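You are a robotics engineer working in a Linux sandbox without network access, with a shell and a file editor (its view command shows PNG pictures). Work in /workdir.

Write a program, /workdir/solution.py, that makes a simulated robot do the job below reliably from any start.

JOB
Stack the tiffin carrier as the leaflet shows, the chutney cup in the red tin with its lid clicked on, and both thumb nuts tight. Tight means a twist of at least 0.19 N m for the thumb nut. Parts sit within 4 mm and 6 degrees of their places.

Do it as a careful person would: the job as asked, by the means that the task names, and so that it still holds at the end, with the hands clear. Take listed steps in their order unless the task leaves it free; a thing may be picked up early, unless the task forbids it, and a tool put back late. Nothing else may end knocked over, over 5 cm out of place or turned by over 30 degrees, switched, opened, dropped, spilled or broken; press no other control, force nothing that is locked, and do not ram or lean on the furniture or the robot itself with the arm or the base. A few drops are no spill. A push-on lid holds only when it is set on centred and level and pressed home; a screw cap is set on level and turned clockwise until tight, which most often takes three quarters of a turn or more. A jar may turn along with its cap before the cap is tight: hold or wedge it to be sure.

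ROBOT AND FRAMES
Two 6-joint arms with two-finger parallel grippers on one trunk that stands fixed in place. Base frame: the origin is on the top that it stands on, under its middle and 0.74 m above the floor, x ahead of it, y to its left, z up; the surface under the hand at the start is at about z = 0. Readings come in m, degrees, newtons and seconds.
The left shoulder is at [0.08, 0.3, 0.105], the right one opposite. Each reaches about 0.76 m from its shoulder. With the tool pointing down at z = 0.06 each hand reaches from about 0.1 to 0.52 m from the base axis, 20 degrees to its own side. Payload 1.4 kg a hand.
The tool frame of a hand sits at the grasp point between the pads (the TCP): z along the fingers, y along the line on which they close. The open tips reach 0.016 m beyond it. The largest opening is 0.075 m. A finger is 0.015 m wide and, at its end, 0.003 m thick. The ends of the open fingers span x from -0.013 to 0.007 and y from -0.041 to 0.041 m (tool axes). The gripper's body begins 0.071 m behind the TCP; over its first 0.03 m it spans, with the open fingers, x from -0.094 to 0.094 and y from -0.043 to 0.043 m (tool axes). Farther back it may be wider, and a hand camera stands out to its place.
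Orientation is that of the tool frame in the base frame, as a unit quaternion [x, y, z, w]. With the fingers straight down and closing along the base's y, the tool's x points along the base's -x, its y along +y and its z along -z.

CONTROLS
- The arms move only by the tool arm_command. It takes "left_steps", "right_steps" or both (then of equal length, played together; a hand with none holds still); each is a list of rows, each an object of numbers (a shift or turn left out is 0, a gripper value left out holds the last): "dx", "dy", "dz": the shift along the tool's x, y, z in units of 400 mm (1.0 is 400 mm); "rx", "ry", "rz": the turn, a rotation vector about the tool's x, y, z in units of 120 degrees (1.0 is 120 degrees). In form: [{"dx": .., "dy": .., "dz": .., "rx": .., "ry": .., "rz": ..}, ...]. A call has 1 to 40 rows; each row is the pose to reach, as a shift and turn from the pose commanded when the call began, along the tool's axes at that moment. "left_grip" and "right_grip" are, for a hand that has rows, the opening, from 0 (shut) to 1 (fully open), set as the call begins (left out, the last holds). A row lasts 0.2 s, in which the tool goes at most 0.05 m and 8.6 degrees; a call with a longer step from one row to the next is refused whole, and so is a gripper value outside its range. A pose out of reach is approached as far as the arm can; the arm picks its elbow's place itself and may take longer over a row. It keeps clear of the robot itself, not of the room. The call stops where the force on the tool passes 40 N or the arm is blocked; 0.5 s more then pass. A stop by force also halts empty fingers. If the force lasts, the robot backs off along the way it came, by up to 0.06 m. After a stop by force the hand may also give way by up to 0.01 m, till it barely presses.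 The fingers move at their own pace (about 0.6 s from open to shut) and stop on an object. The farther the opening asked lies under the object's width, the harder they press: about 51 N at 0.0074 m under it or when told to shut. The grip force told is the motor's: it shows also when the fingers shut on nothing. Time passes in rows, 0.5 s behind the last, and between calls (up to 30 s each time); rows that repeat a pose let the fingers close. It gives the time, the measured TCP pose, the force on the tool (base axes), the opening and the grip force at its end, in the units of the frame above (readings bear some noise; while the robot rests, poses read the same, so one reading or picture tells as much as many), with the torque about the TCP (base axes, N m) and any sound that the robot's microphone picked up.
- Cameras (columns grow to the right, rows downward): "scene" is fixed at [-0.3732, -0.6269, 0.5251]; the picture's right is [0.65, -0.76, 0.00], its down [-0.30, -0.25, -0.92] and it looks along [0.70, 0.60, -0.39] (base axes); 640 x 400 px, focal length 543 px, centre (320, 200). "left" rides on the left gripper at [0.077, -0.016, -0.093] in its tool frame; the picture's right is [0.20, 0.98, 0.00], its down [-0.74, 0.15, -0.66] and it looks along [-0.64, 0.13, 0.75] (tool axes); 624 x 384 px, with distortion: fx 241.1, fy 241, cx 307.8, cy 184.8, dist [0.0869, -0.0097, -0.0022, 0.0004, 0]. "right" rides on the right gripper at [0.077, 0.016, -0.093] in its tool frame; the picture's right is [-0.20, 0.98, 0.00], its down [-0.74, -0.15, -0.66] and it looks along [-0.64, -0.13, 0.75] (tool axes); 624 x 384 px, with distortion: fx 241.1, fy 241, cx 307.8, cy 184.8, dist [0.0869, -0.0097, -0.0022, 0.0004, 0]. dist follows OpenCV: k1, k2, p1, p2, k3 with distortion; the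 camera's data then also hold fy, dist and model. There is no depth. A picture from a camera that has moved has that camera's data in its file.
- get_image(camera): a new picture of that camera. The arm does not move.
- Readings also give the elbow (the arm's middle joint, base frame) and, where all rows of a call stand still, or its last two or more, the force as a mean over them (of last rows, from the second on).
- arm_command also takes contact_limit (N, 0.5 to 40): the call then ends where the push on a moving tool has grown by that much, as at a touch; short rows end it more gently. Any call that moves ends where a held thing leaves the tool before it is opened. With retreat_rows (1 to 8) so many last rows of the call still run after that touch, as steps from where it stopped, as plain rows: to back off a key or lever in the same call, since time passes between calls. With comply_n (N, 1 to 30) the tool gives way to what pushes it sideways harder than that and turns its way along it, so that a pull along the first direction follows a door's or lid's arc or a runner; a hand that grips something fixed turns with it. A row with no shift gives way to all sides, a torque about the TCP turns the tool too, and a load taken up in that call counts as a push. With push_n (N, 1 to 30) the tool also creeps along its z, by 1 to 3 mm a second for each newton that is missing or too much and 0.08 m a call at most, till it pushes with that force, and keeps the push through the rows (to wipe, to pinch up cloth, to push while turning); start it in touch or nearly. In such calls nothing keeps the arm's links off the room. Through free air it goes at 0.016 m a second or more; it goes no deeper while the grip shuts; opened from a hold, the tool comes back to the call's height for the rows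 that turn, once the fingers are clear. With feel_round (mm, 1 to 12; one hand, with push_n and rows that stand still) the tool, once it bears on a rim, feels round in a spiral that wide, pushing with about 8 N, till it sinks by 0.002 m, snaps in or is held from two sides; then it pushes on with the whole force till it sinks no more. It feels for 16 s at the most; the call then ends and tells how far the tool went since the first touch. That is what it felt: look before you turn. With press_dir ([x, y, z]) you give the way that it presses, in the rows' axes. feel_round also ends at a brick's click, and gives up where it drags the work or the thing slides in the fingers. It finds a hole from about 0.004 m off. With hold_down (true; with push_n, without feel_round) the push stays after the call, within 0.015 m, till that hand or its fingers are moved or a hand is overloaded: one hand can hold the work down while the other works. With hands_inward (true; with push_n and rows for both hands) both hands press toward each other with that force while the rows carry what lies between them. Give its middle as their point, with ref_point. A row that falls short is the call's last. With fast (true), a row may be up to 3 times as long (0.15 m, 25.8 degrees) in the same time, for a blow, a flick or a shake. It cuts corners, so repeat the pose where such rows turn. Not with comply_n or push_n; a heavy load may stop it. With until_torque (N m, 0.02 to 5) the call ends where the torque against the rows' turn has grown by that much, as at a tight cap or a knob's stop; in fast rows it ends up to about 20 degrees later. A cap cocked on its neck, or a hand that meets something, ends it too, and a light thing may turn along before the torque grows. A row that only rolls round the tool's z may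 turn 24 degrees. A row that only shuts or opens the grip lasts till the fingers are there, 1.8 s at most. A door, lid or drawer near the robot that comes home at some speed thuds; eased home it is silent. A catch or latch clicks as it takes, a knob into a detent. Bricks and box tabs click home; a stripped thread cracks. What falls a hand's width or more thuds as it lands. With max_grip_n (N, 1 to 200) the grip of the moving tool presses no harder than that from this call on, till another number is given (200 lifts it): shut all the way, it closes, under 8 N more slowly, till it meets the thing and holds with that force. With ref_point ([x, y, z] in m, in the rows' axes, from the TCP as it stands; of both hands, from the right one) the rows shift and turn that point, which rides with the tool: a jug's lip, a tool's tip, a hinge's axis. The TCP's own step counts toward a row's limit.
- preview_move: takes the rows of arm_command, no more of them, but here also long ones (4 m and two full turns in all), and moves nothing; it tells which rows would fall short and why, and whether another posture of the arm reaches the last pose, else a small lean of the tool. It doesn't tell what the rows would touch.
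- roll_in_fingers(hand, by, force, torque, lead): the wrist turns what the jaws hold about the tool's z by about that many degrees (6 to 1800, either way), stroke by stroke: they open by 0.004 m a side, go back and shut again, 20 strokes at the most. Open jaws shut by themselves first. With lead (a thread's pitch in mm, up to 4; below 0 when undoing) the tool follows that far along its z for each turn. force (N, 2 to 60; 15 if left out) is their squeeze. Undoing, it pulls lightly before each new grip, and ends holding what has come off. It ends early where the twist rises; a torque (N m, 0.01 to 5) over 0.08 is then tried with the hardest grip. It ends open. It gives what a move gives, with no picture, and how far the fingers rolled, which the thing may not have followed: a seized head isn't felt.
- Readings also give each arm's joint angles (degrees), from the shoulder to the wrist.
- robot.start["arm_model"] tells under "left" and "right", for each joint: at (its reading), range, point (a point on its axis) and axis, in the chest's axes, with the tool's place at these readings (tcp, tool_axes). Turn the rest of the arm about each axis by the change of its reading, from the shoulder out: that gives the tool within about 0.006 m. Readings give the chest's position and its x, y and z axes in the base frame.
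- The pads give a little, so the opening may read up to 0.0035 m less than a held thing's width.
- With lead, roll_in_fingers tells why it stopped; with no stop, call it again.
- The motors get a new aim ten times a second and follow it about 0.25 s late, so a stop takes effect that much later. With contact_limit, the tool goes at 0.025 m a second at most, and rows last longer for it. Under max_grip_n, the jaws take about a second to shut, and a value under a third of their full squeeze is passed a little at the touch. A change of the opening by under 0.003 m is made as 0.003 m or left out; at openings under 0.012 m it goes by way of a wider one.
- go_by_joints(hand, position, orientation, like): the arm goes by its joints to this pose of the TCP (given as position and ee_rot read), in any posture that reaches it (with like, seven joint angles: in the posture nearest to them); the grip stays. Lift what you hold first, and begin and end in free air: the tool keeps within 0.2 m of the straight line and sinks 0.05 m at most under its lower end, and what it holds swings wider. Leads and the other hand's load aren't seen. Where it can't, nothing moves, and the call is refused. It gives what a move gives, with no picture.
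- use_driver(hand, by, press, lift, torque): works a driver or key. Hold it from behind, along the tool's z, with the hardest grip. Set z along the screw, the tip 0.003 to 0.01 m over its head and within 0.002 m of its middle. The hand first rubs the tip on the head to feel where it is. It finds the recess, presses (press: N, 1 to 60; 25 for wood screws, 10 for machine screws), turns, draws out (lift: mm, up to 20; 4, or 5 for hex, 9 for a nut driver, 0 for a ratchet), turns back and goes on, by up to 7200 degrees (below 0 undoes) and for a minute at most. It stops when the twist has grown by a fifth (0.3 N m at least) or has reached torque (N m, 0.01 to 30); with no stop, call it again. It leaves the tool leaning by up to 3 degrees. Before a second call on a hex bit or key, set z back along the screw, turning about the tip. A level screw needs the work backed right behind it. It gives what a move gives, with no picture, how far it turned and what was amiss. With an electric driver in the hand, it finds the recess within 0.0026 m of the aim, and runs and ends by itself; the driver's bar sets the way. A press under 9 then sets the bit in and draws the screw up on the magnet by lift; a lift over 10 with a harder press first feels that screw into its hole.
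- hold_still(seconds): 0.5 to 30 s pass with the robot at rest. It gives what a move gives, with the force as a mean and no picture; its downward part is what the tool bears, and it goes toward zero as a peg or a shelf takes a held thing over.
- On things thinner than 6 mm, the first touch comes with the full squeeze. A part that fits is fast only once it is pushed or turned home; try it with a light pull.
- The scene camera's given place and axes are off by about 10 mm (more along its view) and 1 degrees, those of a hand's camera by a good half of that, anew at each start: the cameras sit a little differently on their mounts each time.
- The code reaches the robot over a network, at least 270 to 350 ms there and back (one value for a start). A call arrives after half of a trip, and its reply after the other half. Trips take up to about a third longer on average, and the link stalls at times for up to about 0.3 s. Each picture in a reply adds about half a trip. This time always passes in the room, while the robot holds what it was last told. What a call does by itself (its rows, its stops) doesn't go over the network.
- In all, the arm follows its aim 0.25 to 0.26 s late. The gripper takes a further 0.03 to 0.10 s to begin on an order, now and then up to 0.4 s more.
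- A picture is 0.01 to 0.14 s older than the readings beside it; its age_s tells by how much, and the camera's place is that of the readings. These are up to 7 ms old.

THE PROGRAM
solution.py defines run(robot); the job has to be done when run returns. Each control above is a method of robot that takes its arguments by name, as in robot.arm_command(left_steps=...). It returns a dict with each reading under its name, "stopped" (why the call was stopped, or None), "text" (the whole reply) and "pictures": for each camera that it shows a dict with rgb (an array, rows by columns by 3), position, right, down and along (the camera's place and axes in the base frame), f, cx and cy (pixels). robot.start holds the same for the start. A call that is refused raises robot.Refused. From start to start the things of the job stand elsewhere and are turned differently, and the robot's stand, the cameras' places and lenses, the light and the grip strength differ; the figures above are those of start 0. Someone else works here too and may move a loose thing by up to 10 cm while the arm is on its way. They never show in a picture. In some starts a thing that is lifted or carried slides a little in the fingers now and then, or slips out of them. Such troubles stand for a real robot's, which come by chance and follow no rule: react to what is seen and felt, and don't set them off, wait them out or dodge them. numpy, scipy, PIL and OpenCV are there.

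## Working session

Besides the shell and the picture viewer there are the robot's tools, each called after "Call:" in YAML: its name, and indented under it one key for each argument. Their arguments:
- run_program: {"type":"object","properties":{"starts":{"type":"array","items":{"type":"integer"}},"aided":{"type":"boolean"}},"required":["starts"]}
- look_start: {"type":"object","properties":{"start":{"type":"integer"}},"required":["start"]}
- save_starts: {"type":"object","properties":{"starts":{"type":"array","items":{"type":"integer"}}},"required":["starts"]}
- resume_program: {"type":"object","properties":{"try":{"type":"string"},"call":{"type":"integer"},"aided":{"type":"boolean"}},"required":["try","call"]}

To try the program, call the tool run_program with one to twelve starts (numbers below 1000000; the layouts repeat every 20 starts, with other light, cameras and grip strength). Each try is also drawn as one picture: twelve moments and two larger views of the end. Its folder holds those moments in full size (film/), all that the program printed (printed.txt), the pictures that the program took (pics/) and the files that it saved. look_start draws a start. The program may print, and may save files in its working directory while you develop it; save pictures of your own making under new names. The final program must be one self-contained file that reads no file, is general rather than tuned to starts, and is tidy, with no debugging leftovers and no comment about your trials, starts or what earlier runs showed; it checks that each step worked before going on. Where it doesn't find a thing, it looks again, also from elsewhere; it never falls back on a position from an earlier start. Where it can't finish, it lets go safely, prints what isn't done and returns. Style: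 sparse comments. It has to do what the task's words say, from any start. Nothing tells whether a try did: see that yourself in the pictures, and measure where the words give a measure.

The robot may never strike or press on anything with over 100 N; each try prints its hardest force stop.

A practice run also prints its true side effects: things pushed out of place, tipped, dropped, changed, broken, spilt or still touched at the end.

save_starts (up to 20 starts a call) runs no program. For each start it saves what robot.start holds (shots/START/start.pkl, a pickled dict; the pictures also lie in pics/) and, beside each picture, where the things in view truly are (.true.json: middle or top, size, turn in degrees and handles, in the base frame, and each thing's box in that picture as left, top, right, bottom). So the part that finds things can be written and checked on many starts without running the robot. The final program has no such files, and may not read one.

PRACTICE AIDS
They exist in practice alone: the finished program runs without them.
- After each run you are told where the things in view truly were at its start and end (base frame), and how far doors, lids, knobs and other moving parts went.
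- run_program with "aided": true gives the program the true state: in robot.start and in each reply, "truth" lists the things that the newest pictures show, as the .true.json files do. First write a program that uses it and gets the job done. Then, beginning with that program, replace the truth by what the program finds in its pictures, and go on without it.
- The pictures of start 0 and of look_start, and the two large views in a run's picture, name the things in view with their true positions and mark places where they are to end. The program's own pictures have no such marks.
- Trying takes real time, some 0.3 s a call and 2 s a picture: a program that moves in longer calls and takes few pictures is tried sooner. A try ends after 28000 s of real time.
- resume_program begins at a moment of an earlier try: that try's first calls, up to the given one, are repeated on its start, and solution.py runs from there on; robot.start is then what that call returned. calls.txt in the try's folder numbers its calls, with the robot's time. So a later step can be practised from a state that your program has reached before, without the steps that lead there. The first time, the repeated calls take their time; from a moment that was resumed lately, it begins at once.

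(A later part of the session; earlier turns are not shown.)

```bash
cd /workdir; sed -n 420,810p src/job.py
```

```text
        self.close_on(arm, step, grasp)
        arm.rise()
        self.watch(arm)
        debug("lifted", arm, thing, grasp)

    def close_on(self, arm, step, grasp):
        thing, hold = step.thing, step.hold
        arm.slide(thing.pose() @ grasp, 0.03)
        arm.nudge(thing.pose() @ grasp, 0.0018)
        debug("grasp", arm, thing, grasp)
        if gap(arm.pose(), thing.pose() @ grasp)[0] > 0.005:
            step.tried[arm.side] += 1
            raise Setback("the hand can't get to the %s" % thing.name)
        local = inv(arm.pose()) @ thing.pose()
        if not max(hold.width - 0.0035, EMPTY) < arm.grip(0, hold.force) < hold.width + 0.002:
            arm.grip(hold.gape)
            thing.loosen(spread_of(4, 2, 0, 4 * thing.eared))
            raise Setback("the fingers didn't get the %s" % thing.name)
        thing.reset(arm.hand.tool, shift(0, (inv(grasp) - local)[1, 3], 0) @ local, spread_of(2, 2, 3, 3 if thing.eared else 0.3))

    def hand_over(self, giver, step):
        """Pass the thing to the other hand, which takes it the right way up; returns that hand."""
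        taker, thing, hold = giver.other, step.thing, step.hold
        cost = np.minimum(self.placing(taker, step), 5) + (hold.awkward / 50) ** 2
        tool, grasp = meeting(giver, hold, np.where(hold.poses[..., 2, 2] < -0.4, cost, np.inf))
        debug("note meeting", np.round(tool[:3, 3], 2), round(180 - tilt_of(tool)), round(180 - tilt_of(grasp)))
        taker.travel(taker.rest)
        giver.travel(giver.joints_for(tool))
        self.watch(giver)
        taker.travel(taker.joints_for(backed(thing.pose() @ grasp, STAND_OFF)), hold.gape)
        for _ in range(4):
            seen = thing in self.look(taker)
            self.watch(giver)
            if seen and gap(taker.pose(), backed(thing.pose() @ grasp, 0.03))[0] < 0.002:
                break
            taker.settle(backed(thing.pose() @ grasp, 0.03))
        try:
            self.close_on(taker, step, grasp)
            giver.grip(hold.gape)
        finally:
            for arm in self.arms:
                if not arm.held():
                    arm.slide(backed(arm.pose(), STAND_OFF), 0.04)
        self.watch(taker)
        debug("lifted", taker, thing, grasp)
        return taker

    def fetch(self, step):
        """Take the thing in a hold that can set it in place, by way of a better berth if it lies badly."""
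        for bearable in (4, 7, 12, np.inf):
            cost, arm, grasp = self.choose(step)
            if cost < bearable + 8 * step.thing.rolls():
                self.pick(arm, step, grasp)
                return arm
            cost, arm, grasp = self.relay(step)
            if cost < bearable + 8:
                self.pick(arm, step, grasp)
                self.set_aside(arm, step)
        step.thing.known = False
        raise Setback("no hand can take the %s to its place" % step.thing.name)

    # ---- placing

    def set_aside(self, arm, step):
        thing = step.thing
        berths, unfit = self.berths(thing)
        cost = unfit + strain(arm, berths @ inv(thing.local), 0.06, step.hold.loose, [thing])
        if not np.isfinite(cost).any():
            raise Setback("there is no room to set the %s down" % thing.name)
        berth = berths[cost.argmin()]
        low = berth @ inv(thing.local)
        self.make_way(arm, raised(low, 0.06), self.column(arm, low, 0.06, step.hold.loose))
        self.watch(arm)
        arm.slide(raised(berth @ inv(thing.local), -0.002), 0.03)
        arm.grip(step.hold.loose)
        thing.reset(None, berth, spread_of(3, 2, 3, 3 * thing.eared))
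        thing.tumbled = True
        arm.rise()
        if thing not in self.look(arm):
            thing.known = False
            raise Setback("the %s has rolled away" % thing.name)

    def bring(self, arm, step):
        cost = step.strain(arm, step.tool(step.seat, step.spins))
        if np.isinf(cost.min()):
            raise Setback("the %s can't be set in place as it is held" % step.thing.name)
        step.spin = step.spins[cost.argmin()]
        self.make_way(arm, step.tool(step.top()), self.shaft(arm, step))

    def align(self, arm, step, height, tolerance, tries):
        for i in range(tries):
            arm.settle(step.tool(height))
            self.inspect(arm, step)
            beside, heights = step.offsets()
            if beside.max() < tolerance * (1 + 0.25 * i) and np.abs(heights - height).max() < 0.003:
                return

    def jostled(self, arm, step):
        """Look again after the thing may have touched its base."""
        step.thing.loosen(spread_of(1, 1.5, 2, 1))
        self.scene.frame.loosen(spread_of(1, 0, 0, 0.8))
        self.inspect(arm, step)

    def insert(self, arm, step):
        poised, frame = step.mouth + 0.005, self.scene.frame
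        known = self.assist(arm, step, None)
        seen = self.inspect(arm, step)
        if not seen:
            frame.loosen(spread_of(15, 0, 0, 8))
            known = self.assist(arm, step, known)
            seen = self.inspect(arm, step)
        if not seen or step.offsets()[0].max() > 0.025:
            self.regain()
            raise Setback("the %s isn't where it was" % step.base.name)
        if step.offsets()[0].max() > 0.004:
            self.align(arm, step, step.top(), 0.003, 4)
        arm.slide(step.tool(poised + 0.007), 0.04, 0)
        self.align(arm, step, poised, 0.0015, 2)
        for _ in range(3):
            known = self.assist(arm, step, known)
            self.inspect(arm, step)
            if step.offsets()[0].max() > 0.0006:
                self.align(arm, step, poised, 0.0006, 5)
            for depth in (0.012, 0.022):
                arm.slide(raised(arm.pose(), max(step.mouth - depth, step.seat - depth / 4) - step.offsets()[1].mean()), 0.008)
                self.jostled(arm, step)
                beside, heights = step.offsets()
                if heights.max() < max(step.mouth - 0.006, step.seat + 0.002) and beside.max() < 0.005:
                    return
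                if heights.max() > step.mouth - 0.001 or beside.max() > 0.005:
                    break
            arm.slide(raised(arm.pose(), poised + 0.002 - step.offsets()[1].min()), 0.02, 0)
            step.thing.loosen(spread_of(1, 1.5, 2, 1))
            frame.loosen(spread_of(1, 0, 0, 0.8))
            self.align(arm, step, poised, 0.0015, 2)
        raise Setback("the %s doesn't go in" % step.thing.name)

    def lower(self, arm, step):
        if step.offsets()[1].mean() > step.seat + 0.016:
            arm.slide(step.tool(step.seat + 0.012), 0.04, 0)
        arm.slide(step.tool(step.seat - 0.003), 0.012)
        self.scene.frame.loosen(spread_of(2, 0, 0, 1.5))
        self.jostled(arm, step)

    def start_thread(self, arm, step):
        """Give the nut that is still in the hand a first turn, so that it takes the thread."""
        first = yaw_of(step.thing.pose())
        winder, headings = Winder(arm, step, inv(step.thing.local), first, first), first - np.arange(0, 95, 5.0)
        able = strain(arm, winder.poses(headings[1:]), step.top() - step.seat, NUT_OPEN, [step.thing]) < 6
        headings = headings[:np.cumprod(able).sum() + 1]
        swept = arm.balls(arm.joints_for(winder.poses(headings)), NUT_OPEN).reshape(-1, 4)
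        if apart(arm.other.balls(arm.other.q), swept).min() < BERTH + 0.005:
            arm.other.travel(arm.other.rest)
        debug("note first stroke", headings[0] - headings[-1])
        stroke({winder: headings[-1]}, None, 5, {winder: -0.002 * UP})
        self.scene.frame.loosen(spread_of(1.5, 0, 0, 1.5))

    def release(self, arm, step):
        thing = step.thing
        arm.grip(NUT_OPEN if step.thread else step.hold.loose)
        thing.reset(step.base, step.nearest_seat(), spread_of(2, 3, 4, 1.5 * thing.eared))
        self.scene.frame.loosen(spread_of(1, 0, 0, 1))
        arm.slide(drawn_off(arm.pose(), min(0.028, step.top() - step.seat)), 0.05)
        self.look(arm)
        arm.rise()

    def press_cap(self, step):
        """Press on the middle of the cup's lid with shut fingers, harder each time, until it snaps."""
        cap, options = step.thing, []

        def touching(style):
            return shift(*apply(cap.pose(), (0, 0, CAP_HEIGHT))) @ style

        for arm in self.arms:
            heading = deg(np.arctan2(*(cap.pose()[:3, 3] - arm_root(arm.side))[1::-1]))
            styles = turn("z", heading) @ leaning(np.arange(10, 46, 5.0)) @ shift(*-FINGERTIP)
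            cost = strain(arm, touching(styles), 0.06, 0.0, [cap]) + np.arange(len(styles)) * 0.2
            options.append((cost.min() + 3 * gap(arm.pose(), cap.pose())[0], arm, styles[cost.argmin()]))
        _, arm, style = min(options, key=lambda option: option[0])
        self.make_way(arm, raised(touching(style), 0.06), self.column(arm, touching(style), 0.06, 0.0), 0.0)
        for force in (30, 42, 58):
            for _ in range(2):
                arm.settle(raised(touching(style), 0.008))
                self.look(arm)
            arm.slide(raised(touching(style), -0.001), 0.01)
            arm.press(force)
            debug("pressed", force, arm.heard)
            cap.loosen(spread_of(1, 2, 2, 0))
            self.scene.frame.loosen(spread_of(1.5, 0, 0, 1))
            arm.slide(raised(arm.pose(), 0.012), 0.03)
            self.look(arm)
            if self.snapped():
                break
        arm.rise()

    def snapped(self):
        return any("snap" in arm.heard for arm in self.arms)

    def put(self, step):
        thing, scene = step.thing, self.scene
        scene.focus = [thing, step.base]
        if not scene.frame.known:
            self.search(scene.frame)
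        if not thing.known:
            over_base = norm((thing.pose() - step.base.pose())[:2, 3]) < 0.1
            self.search(thing, [step.base.pose() @ step.nearest_seat(), thing.pose()] if over_base else [])
        if thing.held() or step.redo or not step.seated():
            arm = self.holder() or self.fetch(step)
            if step.from_below(inv(thing.local)):
                arm = self.hand_over(arm, step)
            self.bring(arm, step)
            step.redo, arm.heard, arm.other.heard = False, "", ""
            self.insert(arm, step)
            if step.thread:
                self.start_thread(arm, step)
            else:
                self.lower(arm, step)
            self.release(arm, step)
        self.confirm(step)
        if thing is scene.cap and not self.snapped():
            self.press_cap(step)
            self.confirm(step)
            if not self.snapped():
                step.redo = True
                raise Setback("the cup's lid doesn't click")

    # ---- fastening

    def follow(self, arm):
        """Keep track of the carrier, which the hands may have shifted."""
        scene = self.scene
        for spread in (2, 8):
            scene.frame.loosen(spread_of(spread, 0, 0, spread))
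            if len(self.look(arm, scene.stack()[-3:] + scene.nuts)) > 1:
                return
        raise Setback("the carrier is out of sight")

    def swing_back(self, winders, count):
        """Take the hands back to the start of their sweeps with open fingers, and look with each in its turn."""
        stroke({w: w.first for w in winders}, NUT_OPEN, 7.5)
        self.follow(winders[count % len(winders)].arm)

    def shift_grip(self, winder, heading):
        winder.arm.grip(NUT_OPEN)
        self.follow(winder.arm)
        stroke({winder: heading}, None, 7.5)

    def run_down(self, winders):
        """Spin both nuts down to the handle with a light pinch."""
        for count in range(int(1.5 * 360 * winders[0].step.thread / THREAD_PITCH / winders[0].sweep)):
            high = [w for w in winders if w.height() > NUT_SEAT - 0.0002 and w.step.peak < SNUG]
            if not high:
                return
            self.swing_back(high, count)
            stroke({w: w.last for w in high}, NUT_PINCH, 6, {w: w.pull() - 0.0015 * UP * (count < 2) for w in high})
            for winder in high:
                winder.turned(0.95 * winder.sweep)
                winder.step.peak = winder.twist() * (winder.height() < NUT_SEAT + 0.001)
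            debug("wound", winders)
        if max(w.height() for w in winders) > NUT_SEAT + 0.003:
            raise Setback("a nut doesn't go down")

    def gauge_friction(self, winders):
        """Note what torque each arm reads as it turns with open fingers."""
        for winder in winders:
            winder.arm.grip(NUT_OPEN)
        self.swing_back(winders, 1)
        readings = []
        for share in (0.3, 0.6, 0.9):
            stroke({w: w.first - share * w.sweep for w in winders}, None, 6)
            readings.append([w.twist() + w.friction for w in winders])
        debug("note friction", np.round(readings, 2).T.tolist())
        for winder, friction in zip(winders, np.mean(readings, 0)):
            winder.friction = max(friction, 0.07)

    def tighten(self, winder, helper):
        """Turn a nut bit by bit until it is tight, while the helper steadies the carrier by the other; returns how far that took."""
        helper.seize(8)
        surplus = went = 0.0
        for _ in range(int(1800 / winder.sweep)):
            if winder.heading() < winder.last + min(winder.sweep / 2, 30):
                self.shift_grip(winder, winder.first)
            winder.seize(200)
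            for _ in range(int(winder.sweep / 6)):
                angle = winder.next_angle()
                if angle < 6:
                    break
                stroke({winder: winder.heading() - angle}, None, 5)
                winder.turned(0.9 * angle)
                winder.step.peak = max(winder.step.peak, winder.twist())
                surplus, went = surplus + max(winder.twist() - FIRM, 0), went + angle
                debug("twisted", winder, helper, angle, surplus)
                if surplus >= SURPLUS:
                    return went
        raise Setback("a nut doesn't get tight")

    def fasten(self, steps):
        if self.attempt:
            self.regain()
        for step in steps:
            self.put(step)
        self.scene.focus = []
        first, second = winders = widest_sweeps(self.arms, steps, min(self.attempt, 3) / 10)
        debug("note sweeps", [(w.step.x, round(w.first), round(w.last), round(180 - tilt_of(w.style))) for w in winders])
        self.make_way(first.arm, first.backed(0.035), self.column(first.arm, first.backed(0.035), 0, NUT_OPEN), NUT_OPEN)
        second.arm.travel(second.arm.joints_for(second.backed(0.035)), NUT_OPEN)
        for start, end in ((0.035, 0.018), (0.018, 0)):
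            for arm in self.arms:
                self.follow(arm)
            plunge(winders, start, end)
        self.run_down(winders)
        self.gauge_friction(winders)
        turns = []
        while len(turns) < 4 or max(turns[-2:]) > 60:
            if len(turns) > 9:
                raise Setback("the nuts keep giving")
            turns.append(self.tighten(first, second))
            first, second = second, first
            debug("probe", winders)
        for winder in winders:
            winder.arm.grip(NUT_OPEN)
        for arm in self.arms:
            self.follow(arm)
        stroke({w: (w.first + w.last) / 2 for w in winders}, None, 6)
        plunge(winders, 0, 0.035)
        for arm in self.arms:
            self.follow(arm)
        debug("wound", winders)
        if not all(step.seated() for step in self.steps[-4:]) or max(w.height() for w in winders) > NUT_SEAT + 0.0025:
            raise Setback("the nuts aren't down on the handle")

    # ---- seeing it through

    def recover(self, patience=1):
        """Get the hands clear; a thing that has been fumbled too often is set down to be taken afresh."""
        for arm in self.arms:
            if not arm.held() and arm.hand.opening > EMPTY and arm.reading[arm.side + "_grip_force"] > 2:
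                arm.grip(arm.hand.opening + 0.012)
            with suppress(Setback):
                arm.rise()
        for step in self.steps:
            if step.thing.held():
                step.fumbles += 1
                if step.fumbles > patience:
                    self.set_aside(self.holder(), step)
                    step.fumbles = 0

    def holder(self):
        return next((arm for arm in self.arms if arm.held()), None)

    def persist(self, action, *arguments):
        """Repeat an action, from wherever the last attempt left things, until it has worked."""
        for attempt in range(7):
            self.attempt = attempt
            try:
                if attempt:
                    self.recover()
                return action(*arguments)
            except (Setback, self.robot.Refused) as setback:
                debug("setback", setback)
                reason = str(setback)
        raise Unfinished(reason)

    def withdraw(self):
        self.recover(patience=0)
        for arm in sorted(self.arms, key=lambda arm: -arm.pose()[2, 3]):
            arm.travel(arm.rest)

    def run(self):
        tasks = [("setting the %s in place" % step.thing.name, self.put, step) for step in self.steps]
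        tasks.append(("tightening the nuts", self.fasten, self.steps[-2:]))
        try:
            self.persist(self.survey)
            for thing in self.scene.things:
                if not thing.known:
                    with suppress(Unfinished):
                        self.persist(self.search, thing)
            while tasks:
                debug("step", tasks[0][0])
                self.persist(*tasks[0][1:])
                del tasks[0]
            print("The carrier is stacked and both nuts are tight.")
        except Unfinished as reason:
            print("Stopped, since %s. Not done: %s." % (reason, ", ".join(task[0] for task in tasks)))
        try:
            self.persist(self.withdraw)
        except Unfinished as reason:
            print("The hands aren't back at rest, since %s." % reason)
```

```bash
cd /workdir; cat src/scene.py
```

```text
# ---------------------------------------------------------------- the scene

DRIFT = spread_of(0.7, 0.7, 0.15, 0.15)
JITTER = spread_of(0.1, 0.1, 0.06, 0.06)
FLOOR = spread_of(0.15, 0.15, 0.25, 0.15)
SLACK = spread_of(0.8, 0.8, 0.5, 0.5)
YAWS = np.arange(-90, 90, 2.5)
BOSSES = circles(*((radius, z) for radius in (0.004, 0.0065) for z in (-0.0085, -0.0075, 0.0075, 0.0085)))


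class Hand:
    def __init__(self, tracker, side, start):
        data, read = start["pictures"][side], read_pose(side, start)
        self.side, self.lens, self.mount = side, Lens(data), inv(read) @ camera_pose(data)
        self.linkage = Linkage(tracker, side, inverse(side, read))
        self.tool = Node(tracker, self.linkage, np.eye(4), DRIFT)
        self.camera = Node(tracker, self.tool, self.mount, spread_of(3.5, 7, 0.4, 0.4))
        self.opening, self.finger_fits = start[side + "_opening"], []

    def moved_to(self, q):
        keep = np.exp(-norm(q - self.linkage.q) / 60)
        self.linkage.move_to(q)
        self.tool.local = twist(keep * untwist(self.tool.local))
        self.tool.loosen(DRIFT * np.sqrt(1 - keep ** 2), keep)

    def joints_for(self, T):
        """The joint readings at which the tool truly stands at T."""
        q = inverse(self.side, inv(self.linkage.base) @ T @ inv(self.tool.local))
        return q - self.linkage.bend(q - self.linkage.errors[:6])

    def pose_at(self, q):
        return self.linkage.base @ forward(self.side, q + self.linkage.bend(q)) @ self.tool.local


class Thing(Node):
    """A part; mark is the height of its plainest outline, and it can come to rest tipped by the angles in falls."""

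    def __init__(self, tracker, name, shape, radius, height, mark, weight, eared=True, falls=()):
        super().__init__(tracker, None, np.eye(4), FLOOR)
        self.name, self.shape, self.radius, self.height, self.mark = name, shape, radius, height, mark
        self.weight, self.eared, self.floor = weight, eared, 0.0 if name == "frame" else TRAY
        self.known, self.tumbled, self.misses, self.votes, self.doubt = False, False, 0, np.zeros(len(YAWS)), 0.0
        self.middle = shift(0, 0, np.mean(shape.tubes[0][3:]))
        self.rests = [np.eye(4)] + [raised(turn("x", a), -apply(turn("x", a), shape.points)[:, 2].min()) for a in falls]
        edge = shape.points[::len(shape.points) // 50 + 1]
        self.balls = np.c_[edge, np.full(len(edge), 0.002)]

    def held(self):
        return self.parent is not None and not isinstance(self.parent, Thing)

    def lose(self):
        self.attach(None)
        self.known, self.tumbled = False, True

    def rolls(self):
        return self.tumbled and not self.eared

    def leeway(self):
        """How far it may have slid in the fingers or been pushed without anyone knowing."""
        if self.held() or self.tumbled:
            return spread_of(2.5, 2.5, 3.5, 4 * self.eared)
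        return spread_of(2.5, 0.5, 0.4, 3 * self.eared)

    def yaw_known(self):
        rivals = np.abs(wrap(YAWS - YAWS[self.votes.argmax()], 180)) > 10
        return not self.eared or self.name == "handle" or self.votes.max() - self.votes[rivals].max() > 12

    def template(self, rest):
        """The outline that gives it away from above: its points, normals and height, and the yaws to try."""
        if tilt_of(rest) > 1:
            eye = apply(inv(rest), UP)
            points, tangents, _ = self.shape.outline(eye)
            along = tangents @ rest[:2, :3].T
            shown = np.flatnonzero(~self.shape.hides(points, eye) & (norm(along, axis=1) > 0.4 * norm(tangents, axis=1)))
            shown = shown[::len(shown) // 60 + 1]
            points = apply(rest, points[shown])
            return points[:, :2], along[shown, ::-1] * (1, -1), points[:, 2].mean(), range(0, 360, 5 if self.eared else 20)
        if self.name == "handle":
            points = [(x, y) for x in np.linspace(-0.074, 0.074, 20) for y in (-0.0108, 0.0108)]
            points += [(x, y) for x in (-0.078, 0.078) for y in np.linspace(-0.007, 0.007, 6)]
            return np.array(points), np.repeat([(0, 1), (1, 0)], (40, 12), 0), self.mark, range(0, 180, 5)
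        a = np.arange(40) * np.pi / 20
        normals = np.c_[np.cos(a), np.sin(a)]
        return normals * self.radius, normals, self.mark, [0]


class Scene:
    def __init__(self, start):
        self.tracker = tracker = Tracker()
        self.hands = {side: Hand(tracker, side, start) for side in SIDES}
        self.tins = [Thing(tracker, colour + " tin", tin_shape(colour), TIN_RADIUS, TIN_HEIGHT, TIN_HEIGHT, 0.9)
                     for colour in ("green", "blue", "yellow", "red")]
        self.cap = Thing(tracker, "cup lid", cap_shape(), CAP_RADIUS, CAP_HEIGHT, CAP_HEIGHT, 0.05, False, [180])
        self.frame = Thing(tracker, "frame", frame_shape(), 0.057, ROD_TOP, 0.0083, 2.0)
        self.lid = Thing(tracker, "tiffin lid", lid_shape(), 0.0553, 0.0251, 0.0086, 0.7)
        self.handle = Thing(tracker, "handle", handle_shape(), 0.03, 0.041, 0.004, 0.5, True, [97])
        self.cup = Thing(tracker, "chutney cup", cup_shape(), CUP_RADIUS, CUP_HEIGHT, CUP_HEIGHT, 0.2, False, [90, 180])
        self.nuts = [Thing(tracker, name + " thumb nut", nut_shape(), NUT_RADIUS, NUT_HEIGHT, NUT_HEIGHT, 0.2, False, [42, 90, 180])
                     for name in ("first", "second")]
        self.things = self.tins + [self.cap, self.lid, self.frame, self.handle, self.cup] + self.nuts
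        self.album, self.focus, self.homes, self.limits = [], [], {}, (np.inf, np.inf)

    def loose(self):
        return [thing for thing in self.things if thing.known and thing.parent is None]

    def stack(self):
        return [thing for thing in self.things if thing.parent is self.frame and thing.eared]

    def near(self):
        """The things that matter to the work in hand."""
        return [thing for thing in self.things if thing in self.focus + [self.frame] + self.stack()[-2:]]

    def read(self, reading):
        for side, hand in self.hands.items():
            hand.moved_to(inverse(side, read_pose(side, reading)))
            hand.opening = reading[side + "_opening"]

    def room(self, balls, skip=()):
        """For each ball, the way to the table, the camera pole, the nearest thing or what stands behind the things."""
        x, y, z, radius = np.moveaxis(balls, -1, 0)
        floor = min([TRAY] + [max(apply(thing.pose(), thing.shape.points)[:, 2].min(), 0) for thing in skip])
        limit = np.where(y > self.frame.pose()[1, 3] - 0.1, *self.limits)
        behind = np.maximum(limit + 0.3 * z - x, z - 0.29)
        room = np.minimum.reduce([z - floor, np.hypot(x, y) - 0.065, behind]) - radius
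        for thing in self.things:
            if (thing.known or thing is self.frame) and thing not in skip and not thing.held():
                T = thing.pose()
                near = (np.hypot(x - T[0, 3], y - T[1, 3]) < 0.12 + radius) & (z < T[2, 3] + thing.height + 0.04 + radius)
                room[near] = np.minimum(room[near], thing.shape.distance(apply(inv(T), balls[near][:, :3])) - radius[near])
        return room

    def fence(self):
        """Note where things lie, and keep the arms from going beyond them, where the leaflet stands."""
        for thing in self.loose():
            if thing.pose()[2, 3] < 0.02:
                self.homes[tuple(thing.pose()[:2, 3].round(2))] = thing.radius
        x, y = np.array([(0.35, 1.0)] + [(x + radius, y) for (x, y), radius in self.homes.items()]).T
        self.limits = x[y > self.frame.pose()[1, 3] - 0.15].max() + 0.02, x.max() + 0.06

    def clutter(self, points):
        """For each point, whether the last pictures agree on an edge there, as of a tray's rim."""
        for picture in self.album[-3:]:
            self.place(picture)
        edges = np.median([picture.plan_view(RIM) for picture in self.album[-3:]], 0).max(0)
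        u, v = np.moveaxis((points[..., :2] - GRID[0, 0]) / CELL, -1, 0)
        return (ndimage.map_coordinates(edges, (v, u), order=0) > 40) & (points[..., 2] < RIM + 0.008)

    def place(self, picture):
        """Where the picture's camera and the two hands were, by what is known of the arms now."""
        tools = {side: hand.pose_at(picture.joints[side]) for side, hand in self.hands.items()}
        picture.camera = tools[picture.side] @ self.hands[picture.side].camera.local
        picture.hands = [(picture.shapes[side], inv(picture.camera) @ tools[side]) for side in SIDES]

    def match(self, picture, thing, T, cov, **options):
        back, others = inv(picture.camera), list(picture.hands)
        for other in self.things:
            D = back @ other.pose()
            if other is not thing and other.known and unit(D[:3, 3]) @ unit((back @ T)[:3, 3]) > 0.4:
                others.append((other.shape, D))
        return Match(picture, thing.shape, back @ T, cov + np.diag(FLOOR ** 2), others, **options)

    def fit_fingers(self, picture, hand):
        """The fingers in the picture tell how the camera sits on the hand."""
        state = "open" if hand.opening > 0.07 else "shut" if hand.opening < 0.001 else None
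        if state and hand.finger_fits.count(state) < 2 and not any(t.parent is hand.tool for t in self.things):
            hand.finger_fits.append(state)
            C, G = hand.tool.seen_from(hand.camera)
            match = Match(picture, picture.shapes[hand.side], C, G @ self.tracker.cov @ G.T + np.diag(FLOOR ** 2), [])
            debug("fingers", picture, None, match)
            if match.quality > 0.6:
                self.tracker.absorb_match(G, match, spread_of(0.2, 0.3, 0.15, 0.15))

    def see(self, side, data, things):
        """Take in a picture of a hand's camera; returns the things that it shows where they were expected."""
        hand, picture = self.hands[side], Picture(data)
        hand.moved_to(inverse(side, camera_pose(data) @ inv(hand.mount)))
        hand.tool.loosen(JITTER)
        picture.side, picture.joints = side, {s: other.linkage.q for s, other in self.hands.items()}
        picture.shapes = {s: hand_shape(s, other.opening) for s, other in self.hands.items()}
        self.album = self.album[-11:] + [picture]
        self.fit_fingers(picture, hand)
        return [thing for thing in things if thing.known and self.track(picture, thing)]

    def review(self, things, pictures):
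        """Track things through earlier pictures, taken since they last moved."""
        now = {side: hand.linkage.q for side, hand in self.hands.items()}
        for picture in pictures:
            self.hands[picture.side].moved_to(picture.joints[picture.side])
            for thing in things:
                if thing.known:
                    self.track(picture, thing)
        for side, hand in self.hands.items():
            hand.moved_to(now[side])

    def track(self, picture, thing):
        self.place(picture)
        C, G = thing.seen_from(self.hands[picture.side].camera)
        if norm(C[:3, 3]) > 0.55:
            return False
        cov = 1.5 * G @ self.tracker.cov @ G.T + np.diag(SLACK ** 2)
        match = self.match(picture, thing, thing.pose(), cov, hops=4 if thing in self.focus else 1)
        if thing in self.focus:
            bold = self.match(picture, thing, thing.pose(), cov + np.diag(thing.leeway() ** 2), hops=8)
            if bold.score() > match.score() + 3 + 0.02 * match.amount and bold.quality > 0.5:
                if bold.twist @ match.prior @ bold.twist > 10:
                    debug("jump", picture.side, thing.name, six(twist(bold.twist)), round(match.quality, 2), round(bold.quality, 2))
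                    thing.loosen(thing.leeway())
                match = bold
        debug("track", picture, thing, match)
        if match.amount < 8 or match.quality < 0.45 or match.surprise > 30:
            thing.misses += match.amount > 15 and match.quality < 0.4
            return False
        self.tracker.absorb_match(G, match, FLOOR)
        thing.misses = 0
        if thing.tumbled and thing in self.nuts:
            self.check_boss(picture, thing, match)
        if not thing.yaw_known():
            self.place(picture)
            thing.votes = thing.votes + self.yaw_support(picture, thing, thing.pose())
            change = wrap(YAWS[thing.votes.argmax()] - yaw_of(thing.pose()), 180)
            if abs(change) > 3:
                thing.local = thing.local @ turn("z", change)
                thing.loosen(spread_of(0.3, 0, 0, 3), np.r_[np.ones(5), 0])
        return True

    def check_boss(self, picture, nut, match):
        """But for its boss, a nut that has fallen looks the same either way up; turn it over if the boss shows at the other end."""
        C = match.pose() @ nut.middle
        rays = BOSSES - inv(C)[:3, 3]
        x, y, z = (BOSSES + np.linspace(-0.02, 0.02, 41)[:, None, None] * rays / norm(rays, axis=1, keepdims=True)).T
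        clear = ~((np.hypot(x, y) < NUT_RADIUS + 0.0007) & (np.abs(z) < 0.0059)).any(1)
        clear &= picture.visible(BOSSES, Shape(), C, match.others)
        brass = picture.coloured(nut.shape, picture.project(apply(C, BOSSES)))
        nut.doubt = max(nut.doubt + np.mean(clear * brass * np.sign(BOSSES[:, 2])), -0.4)
        debug("note flip", nut.name, *np.round([match.quality, clear.mean(), np.mean(clear * brass * np.sign(BOSSES[:, 2])), nut.doubt], 2).tolist())
        if nut.doubt > 0.08:
            nut.reset(nut.parent, nut.local @ nut.middle @ turn("x", 180) @ inv(nut.middle), nut.leeway() / 2)
            nut.doubt = -nut.doubt

    def yaw_support(self, picture, thing, T):
        """How well the picture shows the ears of a thing that lies at T, for each of YAWS."""
        support = []
        for yaw in YAWS:
            C = inv(picture.camera) @ T @ turn("z", yaw - yaw_of(T))
            points, normals, weights = picture.trace(thing.shape, C, picture.hands, beyond=0.058)
            pixels = picture.project(apply(C, points))
            support.append(sum(picture.edges.support(pixels, normals, reach) for reach in (1, 3)) @ weights)
        return np.array(support)

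    def candidates(self, picture, thing, rest, floor):
        """The likeliest poses of a thing that lies on a floor in one of its attitudes."""
        points, normals, height, yaws = thing.template(rest)
        plan, pad = picture.plan_view(floor + height), 45
        padded, (rows, columns) = np.pad(plan, ((0, 0), (pad, pad), (pad, pad))), plan.shape[1:]
        best, which = np.zeros((2, rows, columns), np.int16)
        for yaw in yaws:
            R, score = turn("z", yaw)[:2, :2], np.zeros_like(best)
            for k, (u, v) in zip(bin_of(normals @ R.T), np.round(points @ R.T / CELL).astype(int) + pad):
                score += padded[k, v:v + rows, u:u + columns]
            best, which = np.maximum(best, score), np.where(score > best, yaw, which)
        if floor > TRAY:
            best *= norm(GRID - self.frame.pose()[:2, 3], axis=2) < (0.13 if thing.eared else 0.06)
        peaks = np.argwhere((best == ndimage.maximum_filter(best, 9)) & (best > 12 * len(points)))
        found = []
        for v, u in peaks[np.argsort(-best[tuple(peaks.T)])][:40]:
            T = standing(*GRID[v, u], floor, which[v, u]) @ rest
            if self.vacant(thing, T) and picture.colour_match(thing.shape, inv(picture.camera) @ T, []) > 0.3:
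                found.append(T)
        return found[:4]

    def vacant(self, thing, T):
        """Whether the thing could lie at T, as far as the others go; one that has fallen may lean on them."""
        for other in self.things:
            twins = other in self.nuts and thing in self.nuts
            if other.known and other not in (thing, thing.parent) and (other.parent is None or twins):
                share = 0.3 if thing.tumbled and not twins else 0.8
                if gap(other.pose() @ other.middle, T @ thing.middle)[0] < share * (other.radius + thing.radius):
                    return False
        return True

    def floors(self, thing):
        """The heights at which a thing that has fallen may lie: on the table, or on top of the stack."""
        return [TRAY / 2] + [top.pose()[2, 3] + TIN_FLOOR for top in self.stack()[:5][-1:] if not thing.eared]

    def places(self, picture, thing):
        if not thing.tumbled:
            return self.candidates(picture, thing, np.eye(4), thing.floor)
        return [T for floor in self.floors(thing) for rest in thing.rests for T in self.candidates(picture, thing, rest, floor)]

    def find(self, thing, pictures, least=0.0, guesses=()):
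        """Search the pictures for a thing that lies loose; all that show a place have a say on it."""
        camera, found = self.hands[pictures[-1].side].camera.jacobian(), []
        tilt = 0.5 + deg(np.sqrt(np.trace((camera @ self.tracker.cov @ camera.T)[3:, 3:]) / 3))
        spread, reach = spread_of(4 * tilt, 3 * tilt, tilt, 4 if thing.eared else 0.5), 4
        if thing.tumbled:
            spread, reach = spread_of(4 * tilt, 4 * tilt, 8, 8 if thing.eared else 0.5), np.inf
        cov = np.diag(spread ** 2)
        for picture in pictures:
            self.place(picture)
        for picture in pictures:
            for T in list(guesses) + self.places(picture, thing):
                if any(gap(T, other)[0] < 0.008 and T[:3, 2] @ other[:3, 2] > 0.95 for _, other in found):
                    continue
                match = self.match(picture, thing, T, cov, reach=reach)
                if thing.eared and thing is not self.handle and match.quality > 0.25:
                    T = T @ turn("z", YAWS[self.yaw_support(picture, thing, picture.camera @ match.pose()).argmax()] - yaw_of(T))
                    match = self.match(picture, thing, T, cov, reach=reach)
                if match.amount > 10 and match.quality > 0.5 and match.colour > 0.5:
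                    if thing.tumbled:
                        T = picture.camera @ match.pose()
                        if thing in self.nuts and not self.vacant(thing, T):
                            continue
                    views = [match] + [self.match(p, thing, T, cov) for p in pictures if p is not picture]
                    found.append((sum(view.evidence(thing.rolls()) for view in views), T))
                    debug("find", picture, thing, match, T, found[-1][0])
        evidence, T = max(found, key=lambda f: f[0], default=(0, None))
        if evidence > least:
            up = 0.3 if thing is self.frame else 2.5 if self.homes else 1
            thing.reset(None, T, spread / 1.5 if thing.tumbled else spread_of(5 * tilt, up, 0.4, 4 if thing.eared else 0.5))
            thing.known, thing.misses, thing.votes = True, 0, np.zeros(len(YAWS))
        return evidence > least

    def relocate(self, pictures):
        """Find the carrier by the tin or the lid on top of its stack."""
        frame, top, spread = self.frame, self.stack()[:5][-1], spread_of(5, 1, 0.5, 4)
        before, yaw, cov = frame.local, yaw_of(top.pose()), np.diag(spread ** 2)

        def fit():
            return sum(self.match(p, thing, thing.pose(), cov).score() for p in pictures for thing in self.stack()[-2:]), frame.local

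        for picture in pictures:
            self.place(picture)
        options = [fit()]
        for T in [top.pose()] + [T for p in pictures for T in self.candidates(p, top, np.eye(4), top.pose()[2, 3])]:
            frame.local, votes = standing(*T[:2, 3], before[2, 3], yaw_of(before)), 0
            for picture in pictures:
                change = picture.camera @ self.match(picture, top, top.pose(), cov, reach=4).pose() @ inv(top.pose())
                votes += sum(self.yaw_support(picture, thing, change @ thing.pose()) for thing in [frame] + self.stack()[-2:])
            frame.local = frame.local @ turn("z", wrap(YAWS[votes.argmax()] - yaw, 180))
            options.append(fit())
        score, best = max(options, key=lambda option: option[0])
        debug("note relocate", [round(o[0]) for o in options])
        frame.reset(None, best if score > 15 else before, spread)
        return score > 15

    def orient(self, thing, pictures, guesses):
        """Try every attitude for a round thing that has fallen, at the place where the first picture showed it."""
        for picture in pictures:
            self.place(picture)
        eye, middle, poses = pictures[0].camera[:3, 3], (thing.pose() @ thing.middle)[:3, 3], list(guesses)
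        floor = min(self.floors(thing), key=lambda z: abs(z - middle[2]))
        for T in [thing.pose()] + [turn("z", yaw) @ rest for rest in thing.rests for yaw in range(0, 360, 15 if 1 < tilt_of(rest) < 179 else 360)]:
            T = pose(T[:3, :3], np.zeros(3)) @ inv(thing.middle)
            height = floor - apply(T, thing.shape.points)[:, 2].min()
            poses.append(shift(*eye + (middle - eye) * (height - eye[2]) / (middle[2] - eye[2])) @ T)
        spread = spread_of(4, 4, 5, 0.5)
        fits = [[self.match(picture, thing, T, np.diag(spread ** 2)) for picture in pictures] for T in poses]
        ranks = np.argsort([-sum(view.score() + 0.1 * view.amount for view in views) for views in fits])
        for k in ranks[:3]:
            debug("note orient", round(tilt_of(poses[k])), np.round(poses[k][:3, 2], 2).tolist(), [(round(v.score()), round(v.quality, 2), round(v.colour, 2)) for v in fits[k]])
        if sum(view.amount > 10 and view.quality > 0.48 and view.colour > 0.5 for view in fits[ranks[0]]) >= len(pictures) - 1:
            thing.reset(None, poses[ranks[0]], spread)
            thing.known, thing.misses, thing.doubt = True, 0, 0.0
        return thing.known
```

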